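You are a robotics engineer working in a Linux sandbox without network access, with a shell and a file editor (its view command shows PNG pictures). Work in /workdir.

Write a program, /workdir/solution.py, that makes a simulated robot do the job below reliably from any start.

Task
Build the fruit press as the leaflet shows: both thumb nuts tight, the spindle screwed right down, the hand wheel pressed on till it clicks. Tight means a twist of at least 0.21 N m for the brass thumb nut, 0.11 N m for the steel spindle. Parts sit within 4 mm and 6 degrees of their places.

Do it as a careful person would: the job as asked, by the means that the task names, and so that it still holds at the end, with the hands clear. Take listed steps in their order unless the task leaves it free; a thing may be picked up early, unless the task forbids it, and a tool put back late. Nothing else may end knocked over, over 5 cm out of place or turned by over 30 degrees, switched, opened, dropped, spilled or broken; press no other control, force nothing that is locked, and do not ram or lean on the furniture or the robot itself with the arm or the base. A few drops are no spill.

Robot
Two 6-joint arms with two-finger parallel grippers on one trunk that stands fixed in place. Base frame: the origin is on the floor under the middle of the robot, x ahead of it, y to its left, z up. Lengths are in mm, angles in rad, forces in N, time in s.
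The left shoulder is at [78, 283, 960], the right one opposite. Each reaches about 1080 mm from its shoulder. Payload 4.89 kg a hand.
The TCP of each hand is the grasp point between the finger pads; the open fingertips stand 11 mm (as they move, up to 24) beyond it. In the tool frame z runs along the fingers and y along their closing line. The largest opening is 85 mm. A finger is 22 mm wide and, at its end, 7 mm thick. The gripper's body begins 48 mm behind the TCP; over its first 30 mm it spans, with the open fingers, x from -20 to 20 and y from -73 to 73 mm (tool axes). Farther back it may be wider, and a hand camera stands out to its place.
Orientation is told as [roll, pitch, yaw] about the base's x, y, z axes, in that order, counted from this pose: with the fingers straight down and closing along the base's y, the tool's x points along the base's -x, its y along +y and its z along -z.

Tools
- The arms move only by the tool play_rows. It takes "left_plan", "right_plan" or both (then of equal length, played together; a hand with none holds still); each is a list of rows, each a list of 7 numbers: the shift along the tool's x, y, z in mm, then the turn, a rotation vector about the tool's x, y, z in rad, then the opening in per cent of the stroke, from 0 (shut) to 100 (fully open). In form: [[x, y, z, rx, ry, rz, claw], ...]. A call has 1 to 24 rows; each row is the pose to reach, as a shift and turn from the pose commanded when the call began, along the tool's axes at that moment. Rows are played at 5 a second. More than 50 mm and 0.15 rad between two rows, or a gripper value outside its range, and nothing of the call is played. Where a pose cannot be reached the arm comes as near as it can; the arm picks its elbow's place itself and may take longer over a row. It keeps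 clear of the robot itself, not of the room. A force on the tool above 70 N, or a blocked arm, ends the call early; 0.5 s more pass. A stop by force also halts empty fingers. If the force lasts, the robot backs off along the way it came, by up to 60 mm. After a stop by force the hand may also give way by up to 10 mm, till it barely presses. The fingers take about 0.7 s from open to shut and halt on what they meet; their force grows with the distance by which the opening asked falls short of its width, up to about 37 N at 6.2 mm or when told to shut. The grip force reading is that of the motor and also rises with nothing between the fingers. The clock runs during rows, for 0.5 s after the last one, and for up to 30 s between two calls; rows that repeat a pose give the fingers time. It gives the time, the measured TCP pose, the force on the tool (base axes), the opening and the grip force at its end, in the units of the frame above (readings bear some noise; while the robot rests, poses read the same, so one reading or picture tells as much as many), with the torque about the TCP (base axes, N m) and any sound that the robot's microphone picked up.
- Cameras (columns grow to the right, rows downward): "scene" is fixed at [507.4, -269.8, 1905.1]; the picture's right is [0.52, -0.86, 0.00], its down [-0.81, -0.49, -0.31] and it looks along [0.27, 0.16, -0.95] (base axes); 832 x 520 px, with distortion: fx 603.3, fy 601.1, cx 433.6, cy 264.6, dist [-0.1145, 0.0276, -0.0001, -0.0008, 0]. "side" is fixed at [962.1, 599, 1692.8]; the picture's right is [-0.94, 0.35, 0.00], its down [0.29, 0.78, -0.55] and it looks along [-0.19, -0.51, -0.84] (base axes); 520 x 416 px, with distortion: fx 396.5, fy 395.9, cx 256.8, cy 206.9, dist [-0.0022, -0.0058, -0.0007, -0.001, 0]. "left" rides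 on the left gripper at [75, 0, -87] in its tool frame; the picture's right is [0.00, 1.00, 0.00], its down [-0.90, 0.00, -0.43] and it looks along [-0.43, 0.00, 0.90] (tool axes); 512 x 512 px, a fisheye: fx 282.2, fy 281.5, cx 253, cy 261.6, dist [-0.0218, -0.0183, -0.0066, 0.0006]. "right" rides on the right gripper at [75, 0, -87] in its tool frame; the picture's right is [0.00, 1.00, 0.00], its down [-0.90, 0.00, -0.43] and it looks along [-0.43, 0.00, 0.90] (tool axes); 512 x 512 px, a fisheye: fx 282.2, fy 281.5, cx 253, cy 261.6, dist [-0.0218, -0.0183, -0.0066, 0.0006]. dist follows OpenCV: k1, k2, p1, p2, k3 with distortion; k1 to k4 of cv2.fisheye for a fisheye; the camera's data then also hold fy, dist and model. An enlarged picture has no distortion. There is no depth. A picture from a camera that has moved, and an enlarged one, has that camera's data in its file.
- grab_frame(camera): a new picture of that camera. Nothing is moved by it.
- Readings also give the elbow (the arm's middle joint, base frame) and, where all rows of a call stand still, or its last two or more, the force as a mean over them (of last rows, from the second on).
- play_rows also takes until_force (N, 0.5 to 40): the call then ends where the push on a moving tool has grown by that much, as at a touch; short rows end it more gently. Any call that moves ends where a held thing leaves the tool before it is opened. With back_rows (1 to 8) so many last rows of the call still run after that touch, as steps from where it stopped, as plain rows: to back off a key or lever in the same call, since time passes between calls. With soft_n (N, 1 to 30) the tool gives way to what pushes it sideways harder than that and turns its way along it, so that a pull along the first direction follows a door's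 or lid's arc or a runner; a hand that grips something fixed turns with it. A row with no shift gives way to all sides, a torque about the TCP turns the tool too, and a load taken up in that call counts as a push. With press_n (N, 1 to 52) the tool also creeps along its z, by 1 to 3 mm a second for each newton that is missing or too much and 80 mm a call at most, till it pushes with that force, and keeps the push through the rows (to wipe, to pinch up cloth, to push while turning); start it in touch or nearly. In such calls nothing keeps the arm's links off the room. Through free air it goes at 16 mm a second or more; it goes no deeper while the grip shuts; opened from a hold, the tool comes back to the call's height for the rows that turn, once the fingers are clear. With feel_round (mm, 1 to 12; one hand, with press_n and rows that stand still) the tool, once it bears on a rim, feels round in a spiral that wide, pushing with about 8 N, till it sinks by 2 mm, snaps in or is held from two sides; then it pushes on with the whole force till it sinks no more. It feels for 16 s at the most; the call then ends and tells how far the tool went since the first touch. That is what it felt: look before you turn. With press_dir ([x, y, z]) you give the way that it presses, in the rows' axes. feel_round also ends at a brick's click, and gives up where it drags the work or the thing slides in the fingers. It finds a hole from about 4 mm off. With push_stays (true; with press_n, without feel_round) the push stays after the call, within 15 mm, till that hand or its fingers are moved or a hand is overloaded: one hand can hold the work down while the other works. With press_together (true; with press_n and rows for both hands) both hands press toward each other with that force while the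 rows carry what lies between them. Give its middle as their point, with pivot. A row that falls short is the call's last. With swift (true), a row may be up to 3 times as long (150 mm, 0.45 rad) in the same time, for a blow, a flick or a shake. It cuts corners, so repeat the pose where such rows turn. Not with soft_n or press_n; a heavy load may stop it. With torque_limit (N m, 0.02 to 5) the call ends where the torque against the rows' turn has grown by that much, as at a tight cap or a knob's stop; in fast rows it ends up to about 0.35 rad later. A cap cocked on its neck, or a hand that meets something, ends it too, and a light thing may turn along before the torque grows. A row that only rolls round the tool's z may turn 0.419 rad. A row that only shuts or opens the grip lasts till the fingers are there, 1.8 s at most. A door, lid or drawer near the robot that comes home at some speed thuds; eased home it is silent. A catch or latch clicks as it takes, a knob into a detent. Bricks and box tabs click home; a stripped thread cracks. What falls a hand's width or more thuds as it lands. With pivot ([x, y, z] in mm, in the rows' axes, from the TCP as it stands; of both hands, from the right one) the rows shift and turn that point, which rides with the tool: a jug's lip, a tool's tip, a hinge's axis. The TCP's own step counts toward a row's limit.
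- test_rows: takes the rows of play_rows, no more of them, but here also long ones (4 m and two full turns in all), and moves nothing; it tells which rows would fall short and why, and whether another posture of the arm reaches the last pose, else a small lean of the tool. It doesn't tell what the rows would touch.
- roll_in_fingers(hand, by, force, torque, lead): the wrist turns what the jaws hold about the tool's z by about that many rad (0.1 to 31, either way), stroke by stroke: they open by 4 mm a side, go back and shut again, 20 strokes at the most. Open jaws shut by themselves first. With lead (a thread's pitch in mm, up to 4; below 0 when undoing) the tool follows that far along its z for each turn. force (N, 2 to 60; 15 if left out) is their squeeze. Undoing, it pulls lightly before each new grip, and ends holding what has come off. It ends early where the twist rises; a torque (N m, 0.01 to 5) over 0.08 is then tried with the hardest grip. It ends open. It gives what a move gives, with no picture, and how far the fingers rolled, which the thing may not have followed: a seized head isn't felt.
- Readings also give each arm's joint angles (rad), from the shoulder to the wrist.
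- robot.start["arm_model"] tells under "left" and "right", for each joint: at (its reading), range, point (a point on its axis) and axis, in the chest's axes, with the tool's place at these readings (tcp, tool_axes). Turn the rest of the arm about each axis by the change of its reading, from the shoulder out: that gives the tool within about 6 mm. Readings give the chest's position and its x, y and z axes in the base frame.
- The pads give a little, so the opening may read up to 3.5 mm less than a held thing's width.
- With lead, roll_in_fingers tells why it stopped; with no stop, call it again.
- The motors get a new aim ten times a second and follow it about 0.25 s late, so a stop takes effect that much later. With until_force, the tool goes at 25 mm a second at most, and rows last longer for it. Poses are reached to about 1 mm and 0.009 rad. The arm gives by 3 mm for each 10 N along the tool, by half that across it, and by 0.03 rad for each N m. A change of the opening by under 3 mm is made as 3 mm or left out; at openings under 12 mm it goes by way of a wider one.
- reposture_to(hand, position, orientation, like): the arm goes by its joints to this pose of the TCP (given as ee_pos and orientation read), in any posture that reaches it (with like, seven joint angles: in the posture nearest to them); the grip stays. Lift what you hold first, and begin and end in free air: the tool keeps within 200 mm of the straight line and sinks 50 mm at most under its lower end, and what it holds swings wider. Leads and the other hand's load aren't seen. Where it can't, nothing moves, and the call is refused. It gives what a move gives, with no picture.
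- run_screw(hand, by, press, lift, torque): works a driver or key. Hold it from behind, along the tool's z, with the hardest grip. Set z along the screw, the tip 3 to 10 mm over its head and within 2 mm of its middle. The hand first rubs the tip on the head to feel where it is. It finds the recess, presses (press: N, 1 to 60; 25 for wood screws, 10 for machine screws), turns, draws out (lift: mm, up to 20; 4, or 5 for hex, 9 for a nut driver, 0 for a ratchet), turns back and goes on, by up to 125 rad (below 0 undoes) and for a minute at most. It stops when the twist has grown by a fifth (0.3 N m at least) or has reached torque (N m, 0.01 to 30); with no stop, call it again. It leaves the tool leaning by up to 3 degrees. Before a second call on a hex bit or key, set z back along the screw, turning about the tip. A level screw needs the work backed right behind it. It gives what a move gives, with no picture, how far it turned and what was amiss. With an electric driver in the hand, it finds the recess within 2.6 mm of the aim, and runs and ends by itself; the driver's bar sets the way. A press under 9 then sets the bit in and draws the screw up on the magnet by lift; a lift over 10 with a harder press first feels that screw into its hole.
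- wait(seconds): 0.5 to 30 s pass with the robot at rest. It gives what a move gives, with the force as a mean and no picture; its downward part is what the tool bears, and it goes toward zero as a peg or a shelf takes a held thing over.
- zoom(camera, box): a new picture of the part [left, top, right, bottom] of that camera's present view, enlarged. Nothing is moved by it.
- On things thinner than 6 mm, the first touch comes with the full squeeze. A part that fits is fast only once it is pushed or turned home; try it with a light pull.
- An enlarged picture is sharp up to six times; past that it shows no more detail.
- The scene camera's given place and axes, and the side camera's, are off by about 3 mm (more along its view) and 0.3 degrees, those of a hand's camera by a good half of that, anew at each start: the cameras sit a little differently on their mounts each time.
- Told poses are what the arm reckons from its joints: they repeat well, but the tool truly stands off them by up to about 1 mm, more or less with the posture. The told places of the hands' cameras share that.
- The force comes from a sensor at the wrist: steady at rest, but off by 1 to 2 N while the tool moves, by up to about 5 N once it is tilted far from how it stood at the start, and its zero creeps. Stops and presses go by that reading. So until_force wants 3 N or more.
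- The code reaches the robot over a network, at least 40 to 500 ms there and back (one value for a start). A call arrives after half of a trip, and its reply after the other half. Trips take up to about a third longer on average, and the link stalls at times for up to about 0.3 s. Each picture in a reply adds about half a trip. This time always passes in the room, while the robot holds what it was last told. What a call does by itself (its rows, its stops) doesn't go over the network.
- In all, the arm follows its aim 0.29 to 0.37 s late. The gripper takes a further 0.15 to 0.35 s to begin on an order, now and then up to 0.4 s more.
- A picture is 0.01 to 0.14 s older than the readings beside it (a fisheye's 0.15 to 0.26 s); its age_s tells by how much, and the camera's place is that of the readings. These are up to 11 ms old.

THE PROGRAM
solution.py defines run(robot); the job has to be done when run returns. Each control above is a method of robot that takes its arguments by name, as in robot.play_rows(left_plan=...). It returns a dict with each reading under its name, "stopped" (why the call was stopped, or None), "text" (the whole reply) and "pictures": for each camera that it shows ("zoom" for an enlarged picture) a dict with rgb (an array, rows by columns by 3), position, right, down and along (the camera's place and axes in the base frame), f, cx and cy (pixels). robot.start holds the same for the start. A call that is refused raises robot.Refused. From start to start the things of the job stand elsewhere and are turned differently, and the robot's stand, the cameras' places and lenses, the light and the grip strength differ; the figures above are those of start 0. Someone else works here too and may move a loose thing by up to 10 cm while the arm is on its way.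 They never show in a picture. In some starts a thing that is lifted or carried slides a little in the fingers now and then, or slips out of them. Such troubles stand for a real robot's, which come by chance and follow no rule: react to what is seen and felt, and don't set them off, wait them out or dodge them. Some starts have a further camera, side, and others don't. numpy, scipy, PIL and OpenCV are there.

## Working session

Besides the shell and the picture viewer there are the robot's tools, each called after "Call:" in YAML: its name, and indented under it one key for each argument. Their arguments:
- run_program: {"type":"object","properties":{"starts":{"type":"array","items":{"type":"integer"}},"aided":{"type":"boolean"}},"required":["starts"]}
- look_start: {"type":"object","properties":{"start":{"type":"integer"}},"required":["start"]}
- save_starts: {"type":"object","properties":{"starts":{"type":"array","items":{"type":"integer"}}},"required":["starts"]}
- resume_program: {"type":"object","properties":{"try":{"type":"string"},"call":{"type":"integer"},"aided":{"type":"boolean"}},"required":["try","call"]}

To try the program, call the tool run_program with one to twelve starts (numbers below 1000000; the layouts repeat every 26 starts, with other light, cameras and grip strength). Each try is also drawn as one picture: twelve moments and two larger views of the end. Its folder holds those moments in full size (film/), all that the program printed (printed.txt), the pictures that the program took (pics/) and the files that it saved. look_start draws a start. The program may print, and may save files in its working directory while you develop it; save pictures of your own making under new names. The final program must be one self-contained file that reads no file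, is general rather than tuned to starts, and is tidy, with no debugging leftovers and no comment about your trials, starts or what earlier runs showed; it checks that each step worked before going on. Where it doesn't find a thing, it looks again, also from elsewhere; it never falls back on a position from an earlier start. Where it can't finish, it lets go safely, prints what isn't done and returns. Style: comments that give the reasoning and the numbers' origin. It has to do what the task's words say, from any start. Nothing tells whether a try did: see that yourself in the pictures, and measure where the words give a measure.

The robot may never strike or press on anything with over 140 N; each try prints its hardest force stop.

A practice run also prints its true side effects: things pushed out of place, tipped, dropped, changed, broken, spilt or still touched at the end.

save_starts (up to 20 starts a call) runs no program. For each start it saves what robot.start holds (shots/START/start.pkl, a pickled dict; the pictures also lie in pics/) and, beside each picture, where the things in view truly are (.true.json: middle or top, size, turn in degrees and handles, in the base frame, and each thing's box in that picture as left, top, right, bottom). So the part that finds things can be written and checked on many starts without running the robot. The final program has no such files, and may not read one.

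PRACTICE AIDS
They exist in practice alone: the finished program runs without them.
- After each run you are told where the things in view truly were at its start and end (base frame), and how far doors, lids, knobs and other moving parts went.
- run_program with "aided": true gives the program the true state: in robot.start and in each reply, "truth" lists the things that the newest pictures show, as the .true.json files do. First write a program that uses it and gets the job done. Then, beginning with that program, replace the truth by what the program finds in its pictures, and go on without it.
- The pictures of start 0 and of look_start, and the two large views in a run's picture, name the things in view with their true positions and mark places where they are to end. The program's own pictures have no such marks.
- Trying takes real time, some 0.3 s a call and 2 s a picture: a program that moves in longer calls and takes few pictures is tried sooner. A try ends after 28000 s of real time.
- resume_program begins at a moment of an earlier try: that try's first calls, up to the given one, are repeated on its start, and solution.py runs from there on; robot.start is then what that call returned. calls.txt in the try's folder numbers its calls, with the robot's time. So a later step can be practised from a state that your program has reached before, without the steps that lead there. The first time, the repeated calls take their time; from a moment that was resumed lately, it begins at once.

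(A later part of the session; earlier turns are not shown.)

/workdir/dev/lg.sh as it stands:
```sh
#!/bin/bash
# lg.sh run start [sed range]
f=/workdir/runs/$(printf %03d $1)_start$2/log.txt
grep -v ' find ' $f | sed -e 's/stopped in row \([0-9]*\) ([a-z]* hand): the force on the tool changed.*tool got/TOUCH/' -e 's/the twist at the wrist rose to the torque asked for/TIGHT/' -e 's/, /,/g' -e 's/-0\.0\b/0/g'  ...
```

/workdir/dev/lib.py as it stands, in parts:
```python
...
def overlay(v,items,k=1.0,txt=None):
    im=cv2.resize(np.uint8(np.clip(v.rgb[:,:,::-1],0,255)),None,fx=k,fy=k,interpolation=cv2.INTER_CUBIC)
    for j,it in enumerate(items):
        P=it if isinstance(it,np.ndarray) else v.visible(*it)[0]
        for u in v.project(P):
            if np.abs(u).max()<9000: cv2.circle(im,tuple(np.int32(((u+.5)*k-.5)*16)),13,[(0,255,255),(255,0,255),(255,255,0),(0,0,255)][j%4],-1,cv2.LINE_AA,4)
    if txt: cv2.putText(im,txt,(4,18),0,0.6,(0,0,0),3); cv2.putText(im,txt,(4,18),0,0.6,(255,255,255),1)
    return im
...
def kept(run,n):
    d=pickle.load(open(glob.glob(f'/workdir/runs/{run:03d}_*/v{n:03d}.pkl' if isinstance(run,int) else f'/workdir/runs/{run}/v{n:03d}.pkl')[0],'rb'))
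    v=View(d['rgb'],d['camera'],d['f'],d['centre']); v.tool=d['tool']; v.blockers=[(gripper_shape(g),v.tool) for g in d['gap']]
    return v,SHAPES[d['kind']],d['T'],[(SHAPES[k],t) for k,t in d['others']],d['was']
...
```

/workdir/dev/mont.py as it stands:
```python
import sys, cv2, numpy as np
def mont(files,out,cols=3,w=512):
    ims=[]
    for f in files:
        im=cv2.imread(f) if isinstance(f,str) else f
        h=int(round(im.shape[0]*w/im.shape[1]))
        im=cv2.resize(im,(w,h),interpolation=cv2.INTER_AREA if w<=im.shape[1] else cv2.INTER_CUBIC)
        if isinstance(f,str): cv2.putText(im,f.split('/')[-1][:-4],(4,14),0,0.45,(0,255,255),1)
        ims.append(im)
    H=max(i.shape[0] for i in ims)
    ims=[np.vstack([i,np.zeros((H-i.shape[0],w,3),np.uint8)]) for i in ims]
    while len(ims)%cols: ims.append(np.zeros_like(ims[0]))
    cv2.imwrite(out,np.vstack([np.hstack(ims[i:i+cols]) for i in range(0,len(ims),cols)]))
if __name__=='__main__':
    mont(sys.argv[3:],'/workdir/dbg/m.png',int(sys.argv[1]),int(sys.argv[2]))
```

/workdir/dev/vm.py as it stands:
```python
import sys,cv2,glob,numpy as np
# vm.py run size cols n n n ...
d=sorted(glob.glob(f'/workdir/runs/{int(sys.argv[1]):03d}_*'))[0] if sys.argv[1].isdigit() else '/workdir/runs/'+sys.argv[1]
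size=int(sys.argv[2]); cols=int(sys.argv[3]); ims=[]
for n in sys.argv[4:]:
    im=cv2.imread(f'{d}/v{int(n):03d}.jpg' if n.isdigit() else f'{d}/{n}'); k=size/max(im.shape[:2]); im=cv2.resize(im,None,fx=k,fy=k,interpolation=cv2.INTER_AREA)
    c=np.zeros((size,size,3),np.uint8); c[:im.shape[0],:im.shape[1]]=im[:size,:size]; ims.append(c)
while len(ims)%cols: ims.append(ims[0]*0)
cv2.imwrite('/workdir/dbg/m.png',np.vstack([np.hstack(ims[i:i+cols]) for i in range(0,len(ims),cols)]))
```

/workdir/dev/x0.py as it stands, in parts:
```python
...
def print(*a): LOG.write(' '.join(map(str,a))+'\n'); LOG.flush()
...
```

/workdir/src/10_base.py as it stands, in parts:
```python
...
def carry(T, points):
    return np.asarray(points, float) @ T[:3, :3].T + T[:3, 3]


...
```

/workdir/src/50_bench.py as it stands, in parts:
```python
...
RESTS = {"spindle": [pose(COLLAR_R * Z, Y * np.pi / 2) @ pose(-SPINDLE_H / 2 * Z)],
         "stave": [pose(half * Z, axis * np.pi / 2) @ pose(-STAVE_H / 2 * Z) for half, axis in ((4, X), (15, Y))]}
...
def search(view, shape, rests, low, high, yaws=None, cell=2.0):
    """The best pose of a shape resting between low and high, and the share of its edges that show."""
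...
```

Call:
run_program:
  starts: [31,32,33,34,35,40,42,45]
  aided: true

```text
start 31: the program ran to its end; ended at 1216 s after 363 calls; force stops 0; side effects: none; picture: runs/019_start31/film.png
truly, at the start (base frame, mm): green press pan middle [719.0, -14.0, 839.0], turned 92.0 degrees; slotted basket ring middle [866.0, -223.0, 748.0], turned -108.0 degrees; oak stave middle [771.0, 321.0, 795.0], turned -3.0 degrees; oak stave middle [769.0, 279.0, 795.0], turned -3.0 degrees; oak stave middle [766.0, 237.0, 795.0], turned -3.0 degrees; oak stave middle [764.0, 195.0, 795.0], turned -3.0 degrees; oak stave middle [868.0, 280.0, 795.0], turned 29.0 degrees; oak stave middle [889.0, 244.0, 795.0], turned 29.0 degrees; oak stave middle [909.0, 207.0, 795.0], turned 29.0 degrees; oak stave middle [930.0, 170.0, 795.0], turned 29.0 degrees; steel top hoop middle [860.0, -394.0, 747.0], turned 21.0 degrees; press plate middle [715.0, -180.0, 792.0], turned -90.0 degrees; green cross bar middle [641.0, 211.0, 750.0], turned 74.0 degrees; brass thumb nut middle [730.0, -267.0, 747.0], turned 151.0 degrees; brass thumb nut middle [632.0, -199.0, 747.0], turned -152.0 degrees; steel spindle middle [711.0, -332.0, 779.0], turned -86.0 degrees
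truly, at the end (base frame, mm): green press pan middle [719.0, -14.0, 839.0], turned 92.0 degrees; slotted basket ring middle [707.0, -14.0, 784.0], turned 2.0 degrees; oak stave middle [710.0, -64.0, 826.0], turned 2.0 degrees; oak stave middle [744.0, -48.0, 826.0], turned 47.0 degrees; oak stave middle [757.0, -13.0, 826.0], turned -88.0 degrees; oak stave middle [742.0, 22.0, 826.0], turned -43.0 degrees; oak stave middle [674.0, -51.0, 826.0], turned -43.0 degrees; oak stave middle [657.0, -16.0, 826.0], turned -88.0 degrees; oak stave middle [671.0, 20.0, 826.0], turned 47.0 degrees; oak stave middle [705.0, 36.0, 826.0], turned -178.0 degrees; steel top hoop middle [706.0, -14.0, 870.0], turned 68.0 degrees; press plate middle [707.0, -14.0, 834.0], turned -103.0 degrees; green cross bar middle [708.0, -14.0, 915.0], turned 92.0 degrees; brass thumb nut middle [705.0, 71.0, 930.0], turned 87.0 degrees; brass thumb nut middle [711.0, -99.0, 930.0], turned -178.0 degrees; steel spindle middle [708.0, -14.0, 921.0], turned -67.0 degrees
Taking stock: the fingers shut to 0 mm on the ring.

start 32: the program ran to its end; ended at 1244 s after 400 calls; force stops 0; side effects: none; picture: runs/019_start32/film.png
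truly, at the start (base frame, mm): green press pan middle [796.0, -140.0, 839.0], turned -88.0 degrees; slotted basket ring middle [877.0, -394.0, 748.0], turned -3.0 degrees; oak stave middle [759.0, 147.0, 795.0], turned 2.0 degrees; oak stave middle [761.0, 105.0, 795.0], turned 2.0 degrees; oak stave middle [762.0, 63.0, 795.0], turned 2.0 degrees; oak stave middle [764.0, 21.0, 795.0], turned 2.0 degrees; oak stave middle [873.0, 164.0, 795.0], turned 4.0 degrees; oak stave middle [875.0, 122.0, 795.0], turned 4.0 degrees; oak stave middle [878.0, 80.0, 795.0], turned 4.0 degrees; oak stave middle [881.0, 38.0, 795.0], turned 4.0 degrees; steel top hoop middle [848.0, -590.0, 747.0], turned -171.0 degrees; press plate middle [730.0, -320.0, 792.0], turned -65.0 degrees; green cross bar middle [686.0, 140.0, 750.0], turned 86.0 degrees; brass thumb nut middle [631.0, -413.0, 747.0], turned -102.0 degrees; brass thumb nut middle [638.0, -256.0, 747.0], turned 27.0 degrees; steel spindle middle [779.0, -471.0, 753.0], turned 168.0 degrees
truly, at the end (base frame, mm): green press pan middle [796.0, -140.0, 839.0], turned -88.0 degrees; slotted basket ring middle [807.0, -139.0, 784.0], turned 93.0 degrees; oak stave middle [774.0, -176.0, 826.0], turned 138.0 degrees; oak stave middle [757.0, -142.0, 826.0], turned 93.0 degrees; oak stave middle [805.0, -90.0, 826.0], turned 3.0 degrees; oak stave middle [845.0, -173.0, 826.0], turned 48.0 degrees; oak stave middle [770.0, -105.0, 826.0], turned 48.0 degrees; oak stave middle [841.0, -103.0, 826.0], turned -42.0 degrees; oak stave middle [857.0, -137.0, 826.0], turned 93.0 degrees; oak stave middle [810.0, -190.0, 826.0], turned -177.0 degrees; steel top hoop middle [806.0, -139.0, 870.0], turned -108.0 degrees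; press plate middle [808.0, -139.0, 834.0], turned -48.0 degrees; green cross bar middle [807.0, -139.0, 915.0], turned 92.0 degrees; brass thumb nut middle [804.0, -55.0, 930.0], turned -95.0 degrees; brass thumb nut middle [810.0, -224.0, 930.0], turned 4.0 degrees; steel spindle middle [807.0, -139.0, 921.0], turned -142.0 degrees
Taking stock: the right arm was stopped on its way: stopped in row 6 (right hand): the held thing left the tool; the commanded pose is now the measured one.

start 33: the program ran to its end; ended at 1254 s after 386 calls; force stops 0; side effects: none; picture: runs/019_start33/film.png
truly, at the start (base frame, mm): green press pan middle [805.0, -99.0, 839.0], turned -99.0 degrees; slotted basket ring middle [869.0, -304.0, 748.0], turned -175.0 degrees; oak stave middle [710.0, 186.0, 795.0], turned -27.0 degrees; oak stave middle [691.0, 148.0, 795.0], turned -27.0 degrees; oak stave middle [673.0, 111.0, 795.0], turned -27.0 degrees; oak stave middle [654.0, 73.0, 795.0], turned -27.0 degrees; oak stave middle [845.0, 188.0, 795.0], turned 0.0 degrees; oak stave middle [845.0, 146.0, 795.0], turned 0.0 degrees; oak stave middle [845.0, 104.0, 795.0], turned 0.0 degrees; oak stave middle [845.0, 62.0, 795.0], turned 0.0 degrees; steel top hoop middle [848.0, -592.0, 747.0], turned 32.0 degrees; press plate middle [724.0, -301.0, 792.0], turned -96.0 degrees; green cross bar middle [868.0, 285.0, 750.0], turned 25.0 degrees; brass thumb nut middle [633.0, -292.0, 747.0], turned 38.0 degrees; brass thumb nut middle [621.0, -218.0, 747.0], turned -178.0 degrees; steel spindle middle [833.0, -448.0, 753.0], turned -19.0 degrees
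truly, at the end (base frame, mm): green press pan middle [766.0, -97.0, 839.0], turned -96.0 degrees; slotted basket ring middle [776.0, -98.0, 784.0], turned -95.0 degrees; oak stave middle [781.0, -48.0, 826.0], turned -5.0 degrees; oak stave middle [744.0, -60.0, 826.0], turned 40.0 degrees; oak stave middle [726.0, -94.0, 826.0], turned -95.0 degrees; oak stave middle [739.0, -130.0, 826.0], turned -50.0 degrees; oak stave middle [772.0, -147.0, 826.0], turned -5.0 degrees; oak stave middle [815.0, -66.0, 826.0], turned -50.0 degrees; oak stave middle [809.0, -136.0, 826.0], turned -140.0 degrees; oak stave middle [826.0, -102.0, 826.0], turned -95.0 degrees; steel top hoop middle [775.0, -98.0, 870.0], turned 103.0 degrees; press plate middle [776.0, -99.0, 834.0], turned -87.0 degrees; green cross bar middle [776.0, -99.0, 915.0], turned -96.0 degrees; brass thumb nut middle [767.0, -182.0, 930.0], turned 23.0 degrees; brass thumb nut middle [786.0, -13.0, 930.0], turned 163.0 degrees; steel spindle middle [776.0, -99.0, 921.0], turned -134.0 degrees

start 34: the program ran to its end; ended at 1335 s after 373 calls; force stops 0; side effects: none; picture: runs/019_start34/film.png
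truly, at the start (base frame, mm): green press pan middle [830.0, -107.0, 839.0], turned -92.0 degrees; slotted basket ring middle [914.0, -329.0, 748.0], turned 81.0 degrees; oak stave middle [804.0, 207.0, 795.0], turned 6.0 degrees; oak stave middle [808.0, 165.0, 795.0], turned 6.0 degrees; oak stave middle [812.0, 123.0, 795.0], turned 6.0 degrees; oak stave middle [816.0, 81.0, 795.0], turned 6.0 degrees; oak stave middle [924.0, 184.0, 795.0], turned 21.0 degrees; oak stave middle [940.0, 145.0, 795.0], turned 21.0 degrees; oak stave middle [955.0, 106.0, 795.0], turned 21.0 degrees; oak stave middle [970.0, 67.0, 795.0], turned 21.0 degrees; steel top hoop middle [936.0, -572.0, 747.0], turned -121.0 degrees; press plate middle [693.0, -275.0, 792.0], turned -87.0 degrees; green cross bar middle [710.0, 191.0, 750.0], turned 81.0 degrees; brass thumb nut middle [673.0, -399.0, 747.0], turned 123.0 degrees; brass thumb nut middle [656.0, -82.0, 747.0], turned 86.0 degrees; steel spindle middle [777.0, -309.0, 753.0], turned 88.0 degrees
truly, at the end (base frame, mm): green press pan middle [789.0, -135.0, 839.0], turned -90.0 degrees; slotted basket ring middle [800.0, -134.0, 784.0], turned 137.0 degrees; oak stave middle [767.0, -171.0, 826.0], turned -43.0 degrees; oak stave middle [751.0, -136.0, 826.0], turned -88.0 degrees; oak stave middle [850.0, -133.0, 826.0], turned -88.0 degrees; oak stave middle [837.0, -169.0, 826.0], turned 47.0 degrees; oak stave middle [764.0, -101.0, 826.0], turned 47.0 degrees; oak stave middle [834.0, -97.0, 826.0], turned -43.0 degrees; oak stave middle [799.0, -85.0, 826.0], turned 2.0 degrees; oak stave middle [802.0, -185.0, 826.0], turned 1.0 degrees; steel top hoop middle [801.0, -135.0, 870.0], turned -29.0 degrees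; press plate middle [801.0, -135.0, 834.0], turned -69.0 degrees; green cross bar middle [800.0, -135.0, 915.0], turned 91.0 degrees; brass thumb nut middle [801.0, -219.0, 930.0], turned 112.0 degrees; brass thumb nut middle [799.0, -49.0, 930.0], turned 108.0 degrees; steel spindle middle [800.0, -135.0, 921.0], turned -156.0 degrees

start 35: the program ran to its end; ended at 964 s after 324 calls; force stops 0; side effects: press spindle is still touched; picture: runs/019_start35/film.png
truly, at the start (base frame, mm): green press pan middle [775.0, -68.0, 839.0], turned -91.0 degrees; slotted basket ring middle [847.0, -256.0, 748.0], turned -82.0 degrees; oak stave middle [755.0, 289.0, 795.0], turned 6.0 degrees; oak stave middle [760.0, 247.0, 795.0], turned 6.0 degrees; oak stave middle [764.0, 206.0, 795.0], turned 6.0 degrees; oak stave middle [768.0, 164.0, 795.0], turned 6.0 degrees; oak stave middle [921.0, 255.0, 795.0], turned -7.0 degrees; oak stave middle [915.0, 213.0, 795.0], turned -7.0 degrees; oak stave middle [910.0, 171.0, 795.0], turned -7.0 degrees; oak stave middle [905.0, 130.0, 795.0], turned -7.0 degrees; steel top hoop middle [832.0, -513.0, 747.0], turned -110.0 degrees; press plate middle [714.0, -235.0, 792.0], turned -93.0 degrees; green cross bar middle [633.0, 212.0, 750.0], turned -85.0 degrees; brass thumb nut middle [619.0, -222.0, 747.0], turned 134.0 degrees; brass thumb nut middle [618.0, -127.0, 747.0], turned 46.0 degrees; steel spindle middle [821.0, -385.0, 753.0], turned -121.0 degrees
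truly, at the end (base frame, mm): green press pan middle [775.0, -68.0, 839.0], turned -91.0 degrees; slotted basket ring middle [786.0, -68.0, 784.0], turned -45.0 degrees; oak stave middle [751.0, -104.0, 826.0], turned -46.0 degrees; oak stave middle [736.0, -68.0, 826.0], turned -90.0 degrees; oak stave middle [751.0, -32.0, 826.0], turned 45.0 degrees; oak stave middle [821.0, -104.0, 826.0], turned 45.0 degrees; oak stave middle [787.0, -118.0, 826.0], turned 0.0 degrees; oak stave middle [836.0, -68.0, 826.0], turned -90.0 degrees; oak stave middle [822.0, -33.0, 826.0], turned -46.0 degrees; oak stave middle [787.0, -19.0, 826.0], turned 0.0 degrees; steel top hoop middle [785.0, -69.0, 870.0], turned -50.0 degrees; press plate middle [786.0, -69.0, 834.0], turned -79.0 degrees; green cross bar middle [787.0, -68.0, 915.0], turned -90.0 degrees; brass thumb nut middle [785.0, -153.0, 930.0], turned 126.0 degrees; brass thumb nut middle [787.0, 17.0, 930.0], turned 26.0 degrees; steel spindle middle [819.0, -387.0, 763.0], turned -160.0 degrees
Taking stock: the right arm was stopped on its way: stopped in row 5 (right hand): the force on the tool changed by as much as was asked; the commanded pose now lies on the row's line, as far along as the tool got.
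Taking stock: the right arm has no clear way.
Taking stock: there is no place to put the spindle down.
Taking stock: there is no place to put the spindle down.
Taking stock: there is no place to put the spindle down.
Taking stock: there is no place to put the spindle down.
Taking stock: there is no place to put the spindle down.
Not finished: there is no place to put the spindle down. Still to fit: spindle, wheel.
The hands could not be parked: there is no place to put the spindle down.

start 40: the program ran to its end; ended at 800 s after 560 calls; force stops 0; side effects: none; picture: runs/019_start40/film.png
truly, at the start (base frame, mm): green press pan middle [856.0, 2.0, 839.0], turned -93.0 degrees; slotted basket ring middle [900.0, -210.0, 748.0], turned -80.0 degrees; oak stave middle [815.0, 283.0, 795.0], turned 0.0 degrees; oak stave middle [815.0, 241.0, 795.0], turned 0.0 degrees; oak stave middle [815.0, 199.0, 795.0], turned 0.0 degrees; oak stave middle [815.0, 157.0, 795.0], turned 0.0 degrees; oak stave middle [906.0, 293.0, 795.0], turned -7.0 degrees; oak stave middle [901.0, 251.0, 795.0], turned -7.0 degrees; oak stave middle [896.0, 210.0, 795.0], turned -7.0 degrees; oak stave middle [891.0, 168.0, 795.0], turned -7.0 degrees; steel top hoop middle [876.0, -402.0, 747.0], turned 100.0 degrees; press plate middle [773.0, -189.0, 792.0], turned -86.0 degrees; green cross bar middle [717.0, 294.0, 750.0], turned 98.0 degrees; brass thumb nut middle [688.0, -166.0, 747.0], turned 71.0 degrees; brass thumb nut middle [698.0, -68.0, 747.0], turned -99.0 degrees; steel spindle middle [706.0, -321.0, 753.0], turned -175.0 degrees
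truly, at the end (base frame, mm): green press pan middle [757.0, 3.0, 839.0], turned -92.0 degrees; slotted basket ring middle [768.0, 3.0, 784.0], turned -2.0 degrees; oak stave middle [770.0, 52.0, 826.0], turned -2.0 degrees; oak stave middle [735.0, 39.0, 826.0], turned 43.0 degrees; oak stave middle [718.0, 5.0, 826.0], turned -92.0 degrees; oak stave middle [732.0, -32.0, 826.0], turned -47.0 degrees; oak stave middle [766.0, -48.0, 826.0], turned 178.0 degrees; oak stave middle [802.0, -34.0, 826.0], turned 43.0 degrees; oak stave middle [817.0, 1.0, 827.0], turned -92.0 degrees; oak stave middle [804.0, 36.0, 827.0], turned -47.0 degrees; steel top hoop middle [767.0, 2.0, 870.0], turned 143.0 degrees; press plate middle [768.0, 3.0, 834.0], turned -76.0 degrees; green cross bar middle [767.0, 3.0, 915.0], turned 88.0 degrees; brass thumb nut middle [688.0, -166.0, 747.0], turned 71.0 degrees; brass thumb nut middle [670.0, 127.0, 747.0], turned -85.0 degrees; steel spindle middle [706.0, -321.0, 753.0], turned -175.0 degrees
Taking stock: the bar slipped out of the fingers.
Taking stock: not found again: bar.
Taking stock: not found again: bar.
Taking stock: not found again: bar.
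Taking stock: not found again: bar.
Taking stock: not found again: bar.
Taking stock: not found again: bar.
Not finished: not found again: bar. Still to fit: bar, nut, nut, spindle, wheel.

start 42: the program ran to its end; ended at 1256 s after 375 calls; force stops 0; side effects: none; picture: runs/019_start42/film.png
truly, at the start (base frame, mm): green press pan middle [806.0, 50.0, 839.0], turned 175.0 degrees; slotted basket ring middle [874.0, -197.0, 748.0], turned 175.0 degrees; oak stave middle [731.0, 365.0, 795.0], turned -3.0 degrees; oak stave middle [729.0, 323.0, 795.0], turned -3.0 degrees; oak stave middle [727.0, 281.0, 795.0], turned -3.0 degrees; oak stave middle [725.0, 239.0, 795.0], turned -3.0 degrees; oak stave middle [811.0, 359.0, 795.0], turned 10.0 degrees; oak stave middle [818.0, 318.0, 795.0], turned 10.0 degrees; oak stave middle [825.0, 277.0, 795.0], turned 10.0 degrees; oak stave middle [832.0, 235.0, 795.0], turned 10.0 degrees; steel top hoop middle [840.0, -366.0, 747.0], turned -148.0 degrees; press plate middle [722.0, -139.0, 792.0], turned -79.0 degrees; green cross bar middle [934.0, 306.0, 750.0], turned -77.0 degrees; brass thumb nut middle [633.0, -67.0, 747.0], turned 128.0 degrees; brass thumb nut middle [652.0, 40.0, 747.0], turned -13.0 degrees; steel spindle middle [672.0, -236.0, 779.0], turned -68.0 degrees
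truly, at the end (base frame, mm): green press pan middle [752.0, -46.0, 839.0], turned 174.0 degrees; slotted basket ring middle [751.0, -58.0, 784.0], turned 174.0 degrees; oak stave middle [800.0, -63.0, 826.0], turned -96.0 degrees; oak stave middle [790.0, -26.0, 826.0], turned -51.0 degrees; oak stave middle [756.0, -8.0, 826.0], turned -5.0 degrees; oak stave middle [719.0, -19.0, 826.0], turned 39.0 degrees; oak stave middle [783.0, -97.0, 826.0], turned 39.0 degrees; oak stave middle [746.0, -108.0, 826.0], turned -6.0 degrees; oak stave middle [712.0, -90.0, 826.0], turned -51.0 degrees; oak stave middle [701.0, -53.0, 826.0], turned 84.0 degrees; steel top hoop middle [750.0, -58.0, 870.0], turned -140.0 degrees; press plate middle [752.0, -58.0, 834.0], turned -71.0 degrees; green cross bar middle [752.0, -57.0, 915.0], turned -5.0 degrees; brass thumb nut middle [836.0, -66.0, 930.0], turned 99.0 degrees; brass thumb nut middle [666.0, -49.0, 930.0], turned -28.0 degrees; steel spindle middle [752.0, -57.0, 921.0], turned -46.0 degrees

start 45: the program ran to its end; ended at 1254 s after 385 calls; force stops 0; side effects: none; picture: runs/019_start45/film.png
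truly, at the start (base frame, mm): green press pan middle [777.0, -105.0, 839.0], turned -93.0 degrees; slotted basket ring middle [854.0, -312.0, 748.0], turned -157.0 degrees; oak stave middle [745.0, 203.0, 795.0], turned 2.0 degrees; oak stave middle [746.0, 161.0, 795.0], turned 2.0 degrees; oak stave middle [747.0, 119.0, 795.0], turned 2.0 degrees; oak stave middle [749.0, 77.0, 795.0], turned 2.0 degrees; oak stave middle [879.0, 205.0, 795.0], turned 24.0 degrees; oak stave middle [896.0, 167.0, 795.0], turned 24.0 degrees; oak stave middle [913.0, 128.0, 795.0], turned 24.0 degrees; oak stave middle [930.0, 90.0, 795.0], turned 24.0 degrees; steel top hoop middle [897.0, -485.0, 747.0], turned 179.0 degrees; press plate middle [706.0, -278.0, 792.0], turned -90.0 degrees; green cross bar middle [665.0, 150.0, 750.0], turned -99.0 degrees; brass thumb nut middle [621.0, -429.0, 747.0], turned 161.0 degrees; brass thumb nut middle [657.0, -368.0, 747.0], turned -49.0 degrees; steel spindle middle [756.0, -447.0, 753.0], turned -84.0 degrees
truly, at the end (base frame, mm): green press pan middle [777.0, -105.0, 839.0], turned -93.0 degrees; slotted basket ring middle [788.0, -105.0, 784.0], turned -92.0 degrees; oak stave middle [752.0, -140.0, 826.0], turned -47.0 degrees; oak stave middle [738.0, -104.0, 826.0], turned -92.0 degrees; oak stave middle [790.0, -55.0, 826.0], turned -2.0 degrees; oak stave middle [823.0, -142.0, 826.0], turned 43.0 degrees; oak stave middle [754.0, -69.0, 826.0], turned 43.0 degrees; oak stave middle [824.0, -71.0, 826.0], turned -47.0 degrees; oak stave middle [838.0, -107.0, 826.0], turned -92.0 degrees; oak stave middle [787.0, -155.0, 826.0], turned -2.0 degrees; steel top hoop middle [788.0, -106.0, 870.0], turned -122.0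 degrees; press plate middle [789.0, -106.0, 834.0], turned -77.0 degrees; green cross bar middle [788.0, -105.0, 915.0], turned -93.0 degrees; brass thumb nut middle [791.0, -20.0, 930.0], turned 177.0 degrees; brass thumb nut middle [784.0, -190.0, 930.0], turned -60.0 degrees; steel spindle middle [788.0, -105.0, 921.0], turned -37.0 degrees
```

```bash
cd /workdir; dev/lg.sh 19 31 | head -24 | cut -c1-160; echo; dev/lg.sh 19 32 | grep -B8 -A32 TROUBLE | cut -c1-160; cat runs/019_start32/texts.txt | grep -v roll_in | cut -c1-300
```

```text
#15 spindle in block 0.72
#17 see 1 pan 0.76 [706.8,-14.1,739.7,0,0,91.9] d [-1.4,7.7,-0.3,0,0,0] 
#17 PULL 0.00 None
#17 cost 1.13
#17 PLAN ring right 0.00 18
#20 see 2 ring 0.62 [865.2,-223.2,739.8,0,0,27.5] d [1.8,0,-0.2,0,0,0.3] 
#23 gripped 0.00 [-0.6,0.9,1]
#23 TROUBLE the fingers shut to 0 mm on the ring
#37 scene pan 0.72 [706.8,-14.1,740,0,0,91.9]
#37 scene rack 0.79 [898,223.8,740,0,0,29.1]
#37 scene rack 0.70 [767.5,255.8,740,0,0,176.5]
#37 scene hoop 0.60 [856.2,-392.5,740,0,0,0]
#37 scene bar 0.79 [640.4,209.9,740,0,0,74.2]
#37 scene wheel 0.81 [649.6,-423.2,740,0,0,0]
#37 scene plate 0.66 [713.4,-179.9,740,0,0,0]
#37 scene block 0.81 [708.3,-330.9,740,0,0,3.8]
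#37 scene nut 0.77 [726.8,-265.9,740,0,0,0]
#37 scene nut 0.75 [630.2,-197.2,740,0,0,0]
#37 scene ring 0.07 [863.2,-222.3,740,0,0,27.9]
#37 lost []
#39 see 14 pan 0.73 [706.6,-14.1,740.3,0,0,91.9] d [-0.2,0,0.3,0,0,0] 
#39 PULL 0.00 None
#39 cost 1.16
#39 PLAN ring right 0.00 18

#319 see 76 spindle 0.83 [724.1,-434.3,788.6,0.1,-0.1,-15.1] d [0.1,0.1,-0.3,-0.1,-0.1,0] 
#320 see 77 block 0.55 [724.7,-434.7,740,0,0,0] d [0.6,-0.1,0,0,0,0] 
#322 lowered None 0.40 [0.2,0.2,3.7] 25.60
#326 see 78 spindle 0.87 [724.6,-435,746.3,0.2,0,-15] d [-0.1,-0.3,0.3,0.2,0,0] 
#326 cost 0.09
#326 PLAN spindle right 0.00 26
#328 see 79 spindle 0.79 [725,-435.1,746,0,0,-15] d [0.3,-0.4,0,0,0,0] 
#331 gripped 25.60 [0.7,0.8,0.3]
#332 TROUBLE the right arm was stopped on its way: stopped in row 6 (right hand): the held thing left the tool; the commanded pose is now the measured one
#345 scene pan 0.60 [806.3,-139.4,740,0,0,-87.9]
#345 scene rack 0.90 [875.8,99.8,740,0,0,3.9]
#345 scene rack 0.75 [760.5,83.7,740,0,0,2.1]
#345 scene wheel 0.85 [647.2,-568.2,740,0,0,0]
#345 scene block 0.75 [724.5,-434.6,740,0,0,0]
#345 scene spindle 0.74 [725.9,-435.2,740,0,0,0]
#345 scene spindle 0.74 [724.6,-434.8,746,0,0,0]
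#345 lost []
#345 cost 2.11
#345 PLAN spindle right 0.00 26
#348 see 87 spindle 0.58 [727.3,-436,740,0,0,-15] d [2.1,-0.4,0,0,0,0] ERR[1,0,-6]
#351 gripped 25.60 [0.2,0.6,1]
#354 see 88 spindle 0.92 [803.6,-139.5,955.6,0.5,0.6,17.4] d [-3,-0.4,5.7,0.4,0.8,0] 
#355 see 89 bar 0.66 [805.9,-139.4,905,0,0,92.4] d [-1.3,-0.3,0,0,0,0] 
#358 lowered None -1.36 [-1.4,2.6,0.2] 25.60
#363 see 90 spindle 0.89 [806.2,-138.8,894.1,0,0,17.4] d [0,0.3,4.3,0,0,0] 
#363 screwed None 18.50 6.08 4.57
#368 see 91 spindle 0.87 [806.1,-139,889.1,0,0,17.4] d [-0.1,-0.3,1.1,0,0,0] 
#368 screwed None 18.50 1.06 5.02
#372 see 92 spindle 0.85 [805.9,-138.9,888.8,0,0,17.4] d [-0.2,0.1,0,0,0,0] 
#372 screwed TIGHT 0.49 0.77 0.28
#374 cost 0.09
#374 PLAN wheel right 0.00 25
#377 see 93 wheel 0.86 [647.1,-568.5,740.1,0,0,-30] d [-0.1,-0.3,0.1,0,0,0] 
#380 gripped 24.80 [0,1,2.2]
#384 see 94 wheel 0.85 [806.2,-140.5,981,-0.2,0.4,17.5] d [0.1,0.1,0.7,-0.1,0.3,0] 
#385 see 95 bar 0.78 [806,-138.3,905,0,0,92.2] d [0,1.2,0,0,0,-0.2] 
#387 lowered TOUCH 8.72 [1.1,0.1,-0.5] 24.40
#391 see 96 wheel 0.84 [806.5,-138.2,979.8,-0.1,0.1,17.1] d [0,0,0.1,-0.1,0.2,0] 
#392 see 97 bar 0.75 [806,-138.5,905,0,0,92.2] d [0,-0.3,0,0,0,0] 
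#394 lowered None 0.82 [1.1,0.1,3.3] 24.40
#396 pressed [806.6,-138.8,942.6,-0.2,-0.6,17.4] [-3.3,-2.6,35] snap
#332 play_rows {} clock: 979.8 | stopped in row 6 (right hand): the held thing left the tool; the commanded pose is now the measured one
#396 play_rows {'press_n': 36} clock: 1233.7 | heard: snap
```

```bash
cd /workdir; dev/lg.sh 19 35 | grep -B8 -A3 TROUBLE | grep -v scene | head -30 | cut -c1-160; cat runs/019_start35/texts.txt | grep -v roll_in | cut -c1-300; echo; dev/lg.sh 19 40 | grep -B8 -A3 TROUBLE | head -20 | cut -c1-160;  grep -A40 TROUBLE runs/019_start40/log.txt | grep -e bar | head -24 | cut -c1-160; cat runs/019_start40/texts.txt | grep -v roll_in | cut -c1-300
```

```text
#289 see 69 nut 0.86 [785.5,16,923.5,0,0,-15.7] d [0,0.1,0.5,0,0,0] 
#289 screwed None 18.50 0.49 3.71
#293 see 70 nut 0.86 [785.8,15.8,923.2,0,0,-15.7] d [0.4,-0.1,-0.1,0,0,0] 
#293 screwed TIGHT 1.05 0.16 0.33
#295 cost 40.00
#295 cost 5.68
#295 PLAN aside spindle right 1.05 26 [725.6,-334,746,0,0,0.2]
#300 see 71 spindle 0.34 [812.1,-443.7,752.9,-51.2,79,51.2] d [2.8,-4.5,0,0,0,4.3] ERR[5,-29,0] TILT90
#302 TROUBLE the right arm was stopped on its way: TOUCH
--
#316 lost []
#316 cost 40.00
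#316 cost 7.87
#316 PLAN aside spindle right -1.26 26 [725.6,-334,746,0,0,-74.8]
#320 see 79 spindle 0.37 [783.7,-377.2,752.9,117.7,-18.4,117.7] d [-8.1,-11.9,0,0,0,8.6] ERR[-5,-1,2] TILT78
#323 gripped 27.10 [0.1,-0.4,2.1]
#324 TROUBLE the right arm has no clear way
#324 TROUBLE there is no place to put the spindle down
#324 TROUBLE there is no place to put the spindle down
#324 TROUBLE there is no place to put the spindle down
#324 TROUBLE there is no place to put the spindle down
#324 TROUBLE there is no place to put the spindle down
#324 TROUBLE there is no place to put the spindle down

#270 lowered TOUCH 40.62 [-0.6,0.2,-1.6] 28.10
#274 see 67 bar 0.73 [792.5,-0.8,950.6,-0.2,0.1,-91.8] d [-0.7,-3.7,-5,0,0.1,0.6] 
#275 see 68 pan 0.77 [766.8,3.2,740,0,0,-92.6] d [-0.3,0,0,0,0,-0.4] 
#277 lowered TOUCH 35.68 [-0.8,0,-2.2] 28.10
#280 lowered TOUCH 35.98 [-0.5,0.2,-3.3] 28.10
#283 lowered TOUCH 36.98 [-0.4,0,-1.3] 26.20
#286 lowered TOUCH 36.28 [0,-0.5,-2.5] 27.00
#289 lowered stopped in row 9 (left hand): the held thing left the tool; the commanded pose is now the measured one 20.58 [-0.9,-0.3,-0.9] 0.00
#289 TROUBLE the bar slipped out of the fingers
#300 scene pan 0.46 [767.6,3,740,0,0,-92.1]
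#300 scene rack 0.94 [898.1,230.3,740,0,0,172.9]
#300 scene rack 0.88 [814.8,219.9,740,0,0,-0.1]
--
#314 see 79 bar 0.00 [767.7,4.4,740,0,0,0] d [0,0,0,0,0,0] ERR[1,1,-164]
#314 lost ['bar']
#319 see 80 bar 0.00 [767.7,4.4,740,0,0,0] d [0,0,0,0,0,0] ERR[1,1,-164]
#319 lost ['bar']
#325 see 81 bar 0.00 [767.7,4.4,740,0,0,0] d [0,0,0,0,0,0] ERR[1,1,-164]
#325 lost ['bar']
#330 see 82 bar 0.00 [767.7,4.4,740,0,0,0] d [0,0,0,0,0,0] ERR[1,1,-164]
#289 TROUBLE the bar slipped out of the fingers
#300 scene bar 0.00 [767.7, 4.4, 740.0, 0.0, 0.0, 0.0]
#300 find bar [879.9, 574.5, 740.0, 0.0, 0.0, 49.1] 0.17
#300 lost ['bar']
#309 scene bar 0.30 [766.0, 4.1, 740.0, 0.0, 0.0, 0.0]
#309 find bar [908.8, 574.5, 740.0, 0.0, 0.0, 71.1] 0.40
#309 lost ['bar']
#314 see 79 bar 0.00 [767.7, 4.4, 740.0, 0.0, 0.0, 0.0] d [0.0, 0.0, 0.0, 0.0, 0.0, 0.0] ERR[1, 1, -164]
#314 find bar [717.6, 86.2, 740.0, 0.0, 0.0, 48.6] 0.17
#314 lost ['bar']
#319 see 80 bar 0.00 [767.7, 4.4, 740.0, 0.0, 0.0, 0.0] d [0.0, 0.0, 0.0, 0.0, 0.0, 0.0] ERR[1, 1, -164]
#319 find bar [847.8, 573.6, 740.0, 0.0, 0.0, 89.9] 0.23
#319 lost ['bar']
#325 see 81 bar 0.00 [767.7, 4.4, 740.0, 0.0, 0.0, 0.0] d [0.0, 0.0, 0.0, 0.0, 0.0, 0.0] ERR[1, 1, -164]
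#325 find bar [689.8, -56.0, 740.0, 0.0, 0.0, 152.2] 0.10
#325 lost ['bar']
#330 see 82 bar 0.00 [767.7, 4.4, 740.0, 0.0, 0.0, 0.0] d [0.0, 0.0, 0.0, 0.0, 0.0, 0.0] ERR[1, 1, -164]
#330 find bar [718.2, -589.4, 740.0, 0.0, 0.0, -0.1] 0.35
#330 lost ['bar']
#330 TROUBLE not found again: bar
#338 scene bar 0.00 [767.7, 4.4, 740.0, 0.0, 0.0, 0.0]
#338 find bar [1009.5, 574.8, 740.0, 0.0, 0.0, 89.9] 0.18
#338 lost ['bar']
#347 scene bar 0.33 [765.7, 4.1, 740.0, 0.0, 0.0, 0.3]
#289 play_rows {'until_force': 8} clock: 584.4 | stopped in row 9 (left hand): the held thing left the tool; the commanded pose is now the measured one
```

```bash
cd /workdir; dev/lg.sh 19 40 | grep -A14 'PLAN bar' | cut -c1-160; python3 dev/vm.py 019_start40 420 3 63 64 65 66 67 68
```

```text
#256 PLAN bar left 0.00 28
#260 see 64 bar 0.85 [716.5,294.5,739.9,0,0,-81.8] d [0.4,1.3,-0.1,0,0,0.1] 
#263 gripped 28.10 [-0.7,-0.2,-0.7]
#267 see 65 bar 0.58 [793.4,7.7,948.4,1.7,1.7,-92.9] d [0.5,5.2,-5.8,2.3,-0.2,-0.6] ERR[0,6,7]
#268 see 66 pan 0.74 [767.1,3.2,740,0,0,-92.1] d [-0.2,-0.4,0,0,0,-0.1] 
#270 lowered TOUCH 40.62 [-0.6,0.2,-1.6] 28.10
#274 see 67 bar 0.73 [792.5,-0.8,950.6,-0.2,0.1,-91.8] d [-0.7,-3.7,-5,0,0.1,0.6] 
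#275 see 68 pan 0.77 [766.8,3.2,740,0,0,-92.6] d [-0.3,0,0,0,0,-0.4] 
#277 lowered TOUCH 35.68 [-0.8,0,-2.2] 28.10
#280 lowered TOUCH 35.98 [-0.5,0.2,-3.3] 28.10
#283 lowered TOUCH 36.98 [-0.4,0,-1.3] 26.20
#286 lowered TOUCH 36.28 [0,-0.5,-2.5] 27.00
#289 lowered stopped in row 9 (left hand): the held thing left the tool; the commanded pose is now the measured one 20.58 [-0.9,-0.3,-0.9] 0.00
#289 TROUBLE the bar slipped out of the fingers
#300 scene pan 0.46 [767.6,3,740,0,0,-92.1]
```

View /workdir/dbg/m.png

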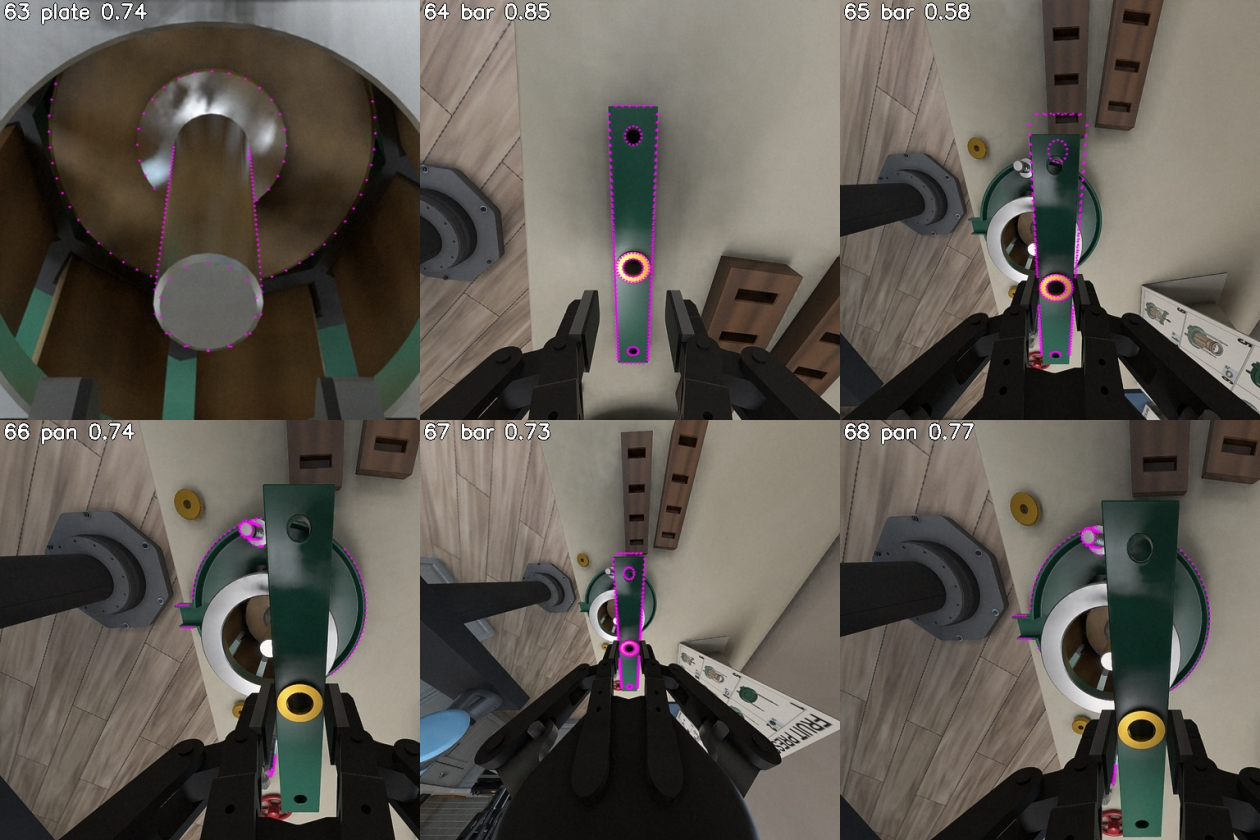

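```bash
cd /workdir; cat > dev/slides.py <<'E'
import glob,re,sys,numpy as np
for f in sorted(sum([glob.glob(f'/workdir/runs/{int(r):03d}_*/log.txt') for r in sys.argv[1:]],[])):
    L=open(f).read().split('\n'); out=[]; kind=None
    for a,b in zip(L,L[1:]):
        if ' PLAN ' in a: kind=a.split('PLAN')[1].split('[')[0].strip()
        if 'gripped' in a and ' see ' in b:
            d=np.array(eval(re.search(r' d (\[.*?\])',b).group(1)))
            if np.abs(d).max()>1.6 or 'ERR' in b: out.append('%s: %s q%s d%s %s'%(b.split()[0],kind,b.split()[4],d.tolist(),b.split(']')[2] if 'ERR' in b else ''))
        if 'lowered' in a and 'None' not in a or 'lowered None' in a and abs(float(a.split()[3]))>2: out.append('%s %s short %s'%(a.split()[0],kind,re.findall(r'(-?\d+\.\d\d) \[',a)[-1]))
        if 'TROUBLE' in a or 'STRAIGHT' in a: out.append(a[:90])
        if ' see ' in a and 'ERR' in a and 'pan' not in a and ' 0.00 ' not in a: out.append('%s %s %s q%s %s'%(*a.split()[:1],*a.split()[2:5],a[a.index('ERR'):]))
    print(f.split('/')[3],*out[:14],sep='\n    ')
E
python3 dev/slides.py 18 19; python3 dev/vm.py 019_start35 500 2 71 79
```

```text
018_start15
    #223 stave left 0.26 8 short 10.87
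    #230 stave left 0.26 8 short 10.45
    #233 stave left 0.26 8 short 10.45
    #236 stave left 0.26 8 short 11.15
    #296 STRAIGHTEN 0.05
018_start2
    #167 stave left 0.00 8 short 11.56
019_start31
    #23 TROUBLE the fingers shut to 0 mm on the ring
019_start32
    #133 stave left 0.26 8 short 11.01
    #160 stave right 0.26 8 short 11.43
    #332 TROUBLE the right arm was stopped on its way: stopped in row 6 (right hand): the held
    #348 87 spindle q0.58 ERR[1, 0, -6]
    #354: spindle right 0.00 26 q0.92 d[-3.0, -0.4, 5.7, 0.4, 0.8, 0.0] 
    #387 wheel right 0.00 25 short 8.72
019_start33
    #133: stave left 0.79 8 q0.90 d[-1.4, 0.2, -1.1, 0.4, 2.9, -0.2] 
    #184 stave left 0.00 8 short 9.78
    #276 nut right 0.00 29 short -0.38
    #377: wheel right 0.00 25 q0.84 d[-0.5, 0.0, -0.0, -0.6, 2.4, 0.0] 
019_start34
    #263 nut right 0.00 29 short -0.92
    #291 nut right 0.00 29 short -0.90
019_start35
    #116: stave left 0.79 8 q0.96 d[-1.3, 0.3, -0.1, 0.2, 3.1, -0.2] 
    #300 71 spindle q0.34 ERR[5, -29, 0] TILT90
    #302 TROUBLE the right arm was stopped on its way: stopped in row 5 (right hand): the forc
    #320 79 spindle q0.37 ERR[-5, -1, 2] TILT78
    #324 TROUBLE the right arm has no clear way
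    #324 TROUBLE there is no place to put the spindle down
    #324 TROUBLE there is no place to put the spindle down
    #324 TROUBLE there is no place to put the spindle down
    #324 TROUBLE there is no place to put the spindle down
    #324 TROUBLE there is no place to put the spindle down
    #324 TROUBLE there is no place to put the spindle down
019_start40
    #104: stave left 0.26 8 q0.81 d[-0.1, -1.2, -3.5, -0.7, 0.0, 0.1] 
    #189 stave left 0.00 8 short 10.84
    #243 plate right 0.00 18 short 5.01
    #267: bar left 0.00 28 q0.58 d[0.5, 5.2, -5.8, 2.3, -0.2, -0.6]  ERR[0, 6, 7
    #267 65 bar q0.58 ERR[0, 6, 7]
    #270 bar left 0.00 28 short 40.62
    #277 bar left 0.00 28 short 35.68
    #280 bar left 0.00 28 short 35.98
    #283 bar left 0.00 28 short 36.98
    #286 bar left 0.00 28 short 36.28
    #289 bar left 0.00 28 short 20.58
    #289 TROUBLE the bar slipped out of the fingers
    #330 TROUBLE not found again: bar
    #368 TROUBLE not found again: bar
019_start42
    #283 nut left 0.00 29 short -0.52
019_start45
    #74: stave right 0.00 8 q0.82 d[0.1, -0.7, -2.1, -0.2, -0.2, -0.1] 
    #131 stave left 0.79 8 short 10.44
    #151: stave left 0.00 8 q0.89 d[-0.5, -0.4, -2.4, -0.2, 0.2, -0.0] 
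    #188 stave left 0.26 8 short 10.58
```

View /workdir/dbg/m.png

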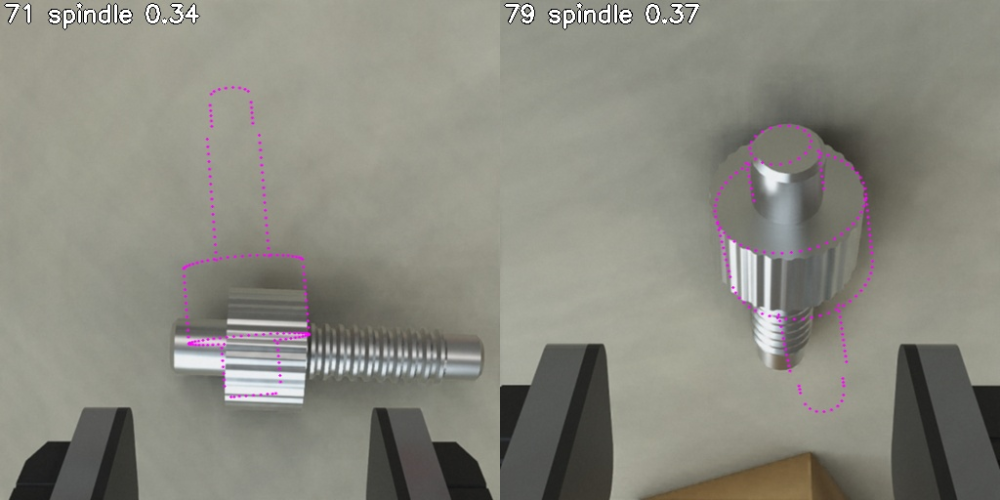

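```bash
cd /workdir; grep -h 'find spindle' runs/019_start35/log.txt; for s in 32 33 34 45; do grep -h 'find spindle' runs/019_start$s/log.txt;  grep -h 'TILT[6-9]' runs/019_start$s/log.txt; done; grep -h 'find ring' runs/019_start31/log.txt; dev/lg.sh 19 31 | sed -n '25,29p'; python3 - <<'E'
exec(open('/workdir/dev/lib.py').read())
v,sh,T,o,was=kept('019_start35',71)
print(carry(T,33*Z),np.degrees(np.arctan2(T[1,2],T[0,2])),carry(was,33*Z))
c=carry(T,45*Z)
T2,q=search(v,sh,RESTS['spindle'],c[:2]-40,c[:2]+40,None,1.0); print(carry(T2,33*Z),np.degrees(np.arctan2(T2[1,2],T2[0,2])),q)
a=overlay(v,[(sh,T2)])
v,sh,T,o,was=kept('019_start31',2)
cv2.imwrite('dbg/m.png',np.hstack([a,overlay(v,[(sh,T)])]))
E
```

```text
#15 find spindle [809.9, -437.7, 752.9, -47.9, 80.5, 47.9] 0.35
#316 find spindle [791.7, -365.3, 752.9, 20.7, 88.3, -20.7] 0.38
#15 find spindle [782.2, -440.7, 752.9, 77.8, 63.4, -77.8] 0.61
#345 find spindle [1194.6, -715.6, 752.9, 90.4, 52.7, -90.4] 0.14
#311 see 75 spindle 0.69 [786.0, -438.5, 752.9, 78.2, 63.0, -78.2] d [1.9, -0.5, 0.0, 0.0, 0.0, -0.7]  TILT90
#15 find spindle [814.3, -472.6, 752.9, -51.4, 78.9, 51.4] 0.54
#323 see 75 spindle 0.62 [822.5, -478.2, 752.9, -55.3, 77.2, 55.3] d [6.2, -3.8, 0.0, -0.0, -0.0, 5.1]  TILT90
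#12 find spindle [752.0, -309.0, 752.9, 1.3, 90.0, -1.3] 0.49
#310 see 73 spindle 0.55 [745.2, -307.4, 752.9, 1.4, 90.0, -1.4] d [-0.3, 1.9, 0.0, 0.0, 0.0, -0.2]  TILT90
#15 find spindle [719.8, -370.2, 752.9, 65.9, 71.4, -65.9] 0.26
#24 find spindle [787.3, -445.4, 752.9, 124.2, 6.5, -124.2] 0.78
#322 see 75 spindle 0.71 [789.6, -444.3, 752.9, 4.1, -89.9, 4.1] d [-2.9, 12.6, 0.0, -0.0, -0.0, -0.7]  TILT90
#15 find ring [864.8, -231.0, 740.0, 0.0, 0.0, 27.3] 0.65
#37 find ring [856.3, -169.1, 740.0, 0.0, 0.0, 27.3] 0.66
#42 see 15 ring 0.65 [857.9,-168.8,739.8,0,0,162.8] d [1.6,0.3,-0.2,0,0,0.4] 
#45 gripped 17.80 [0.1,0.3,0.7]
#50 see 16 ring 0.59 [706.5,-14.6,801.5,-0.4,0.1,-87.9] d [0,-0.4,0.4,-0.1,0.1,0.1] 
#51 see 17 pan 0.79 [706.4,-14.6,740,0,0,91.8] d [-0.3,-0.5,0,0,0,-0.1] 
#53 lowered None -0.05 [0.5,1.3,3.6] 17.80
[ 825.57 -413.56  752.9 ] 65.86329095822745 [ 825.04 -410.18  752.9 ]
[ 820.85 -384.3   752.9 ] -30.4047407021083 0.567020407306086
```

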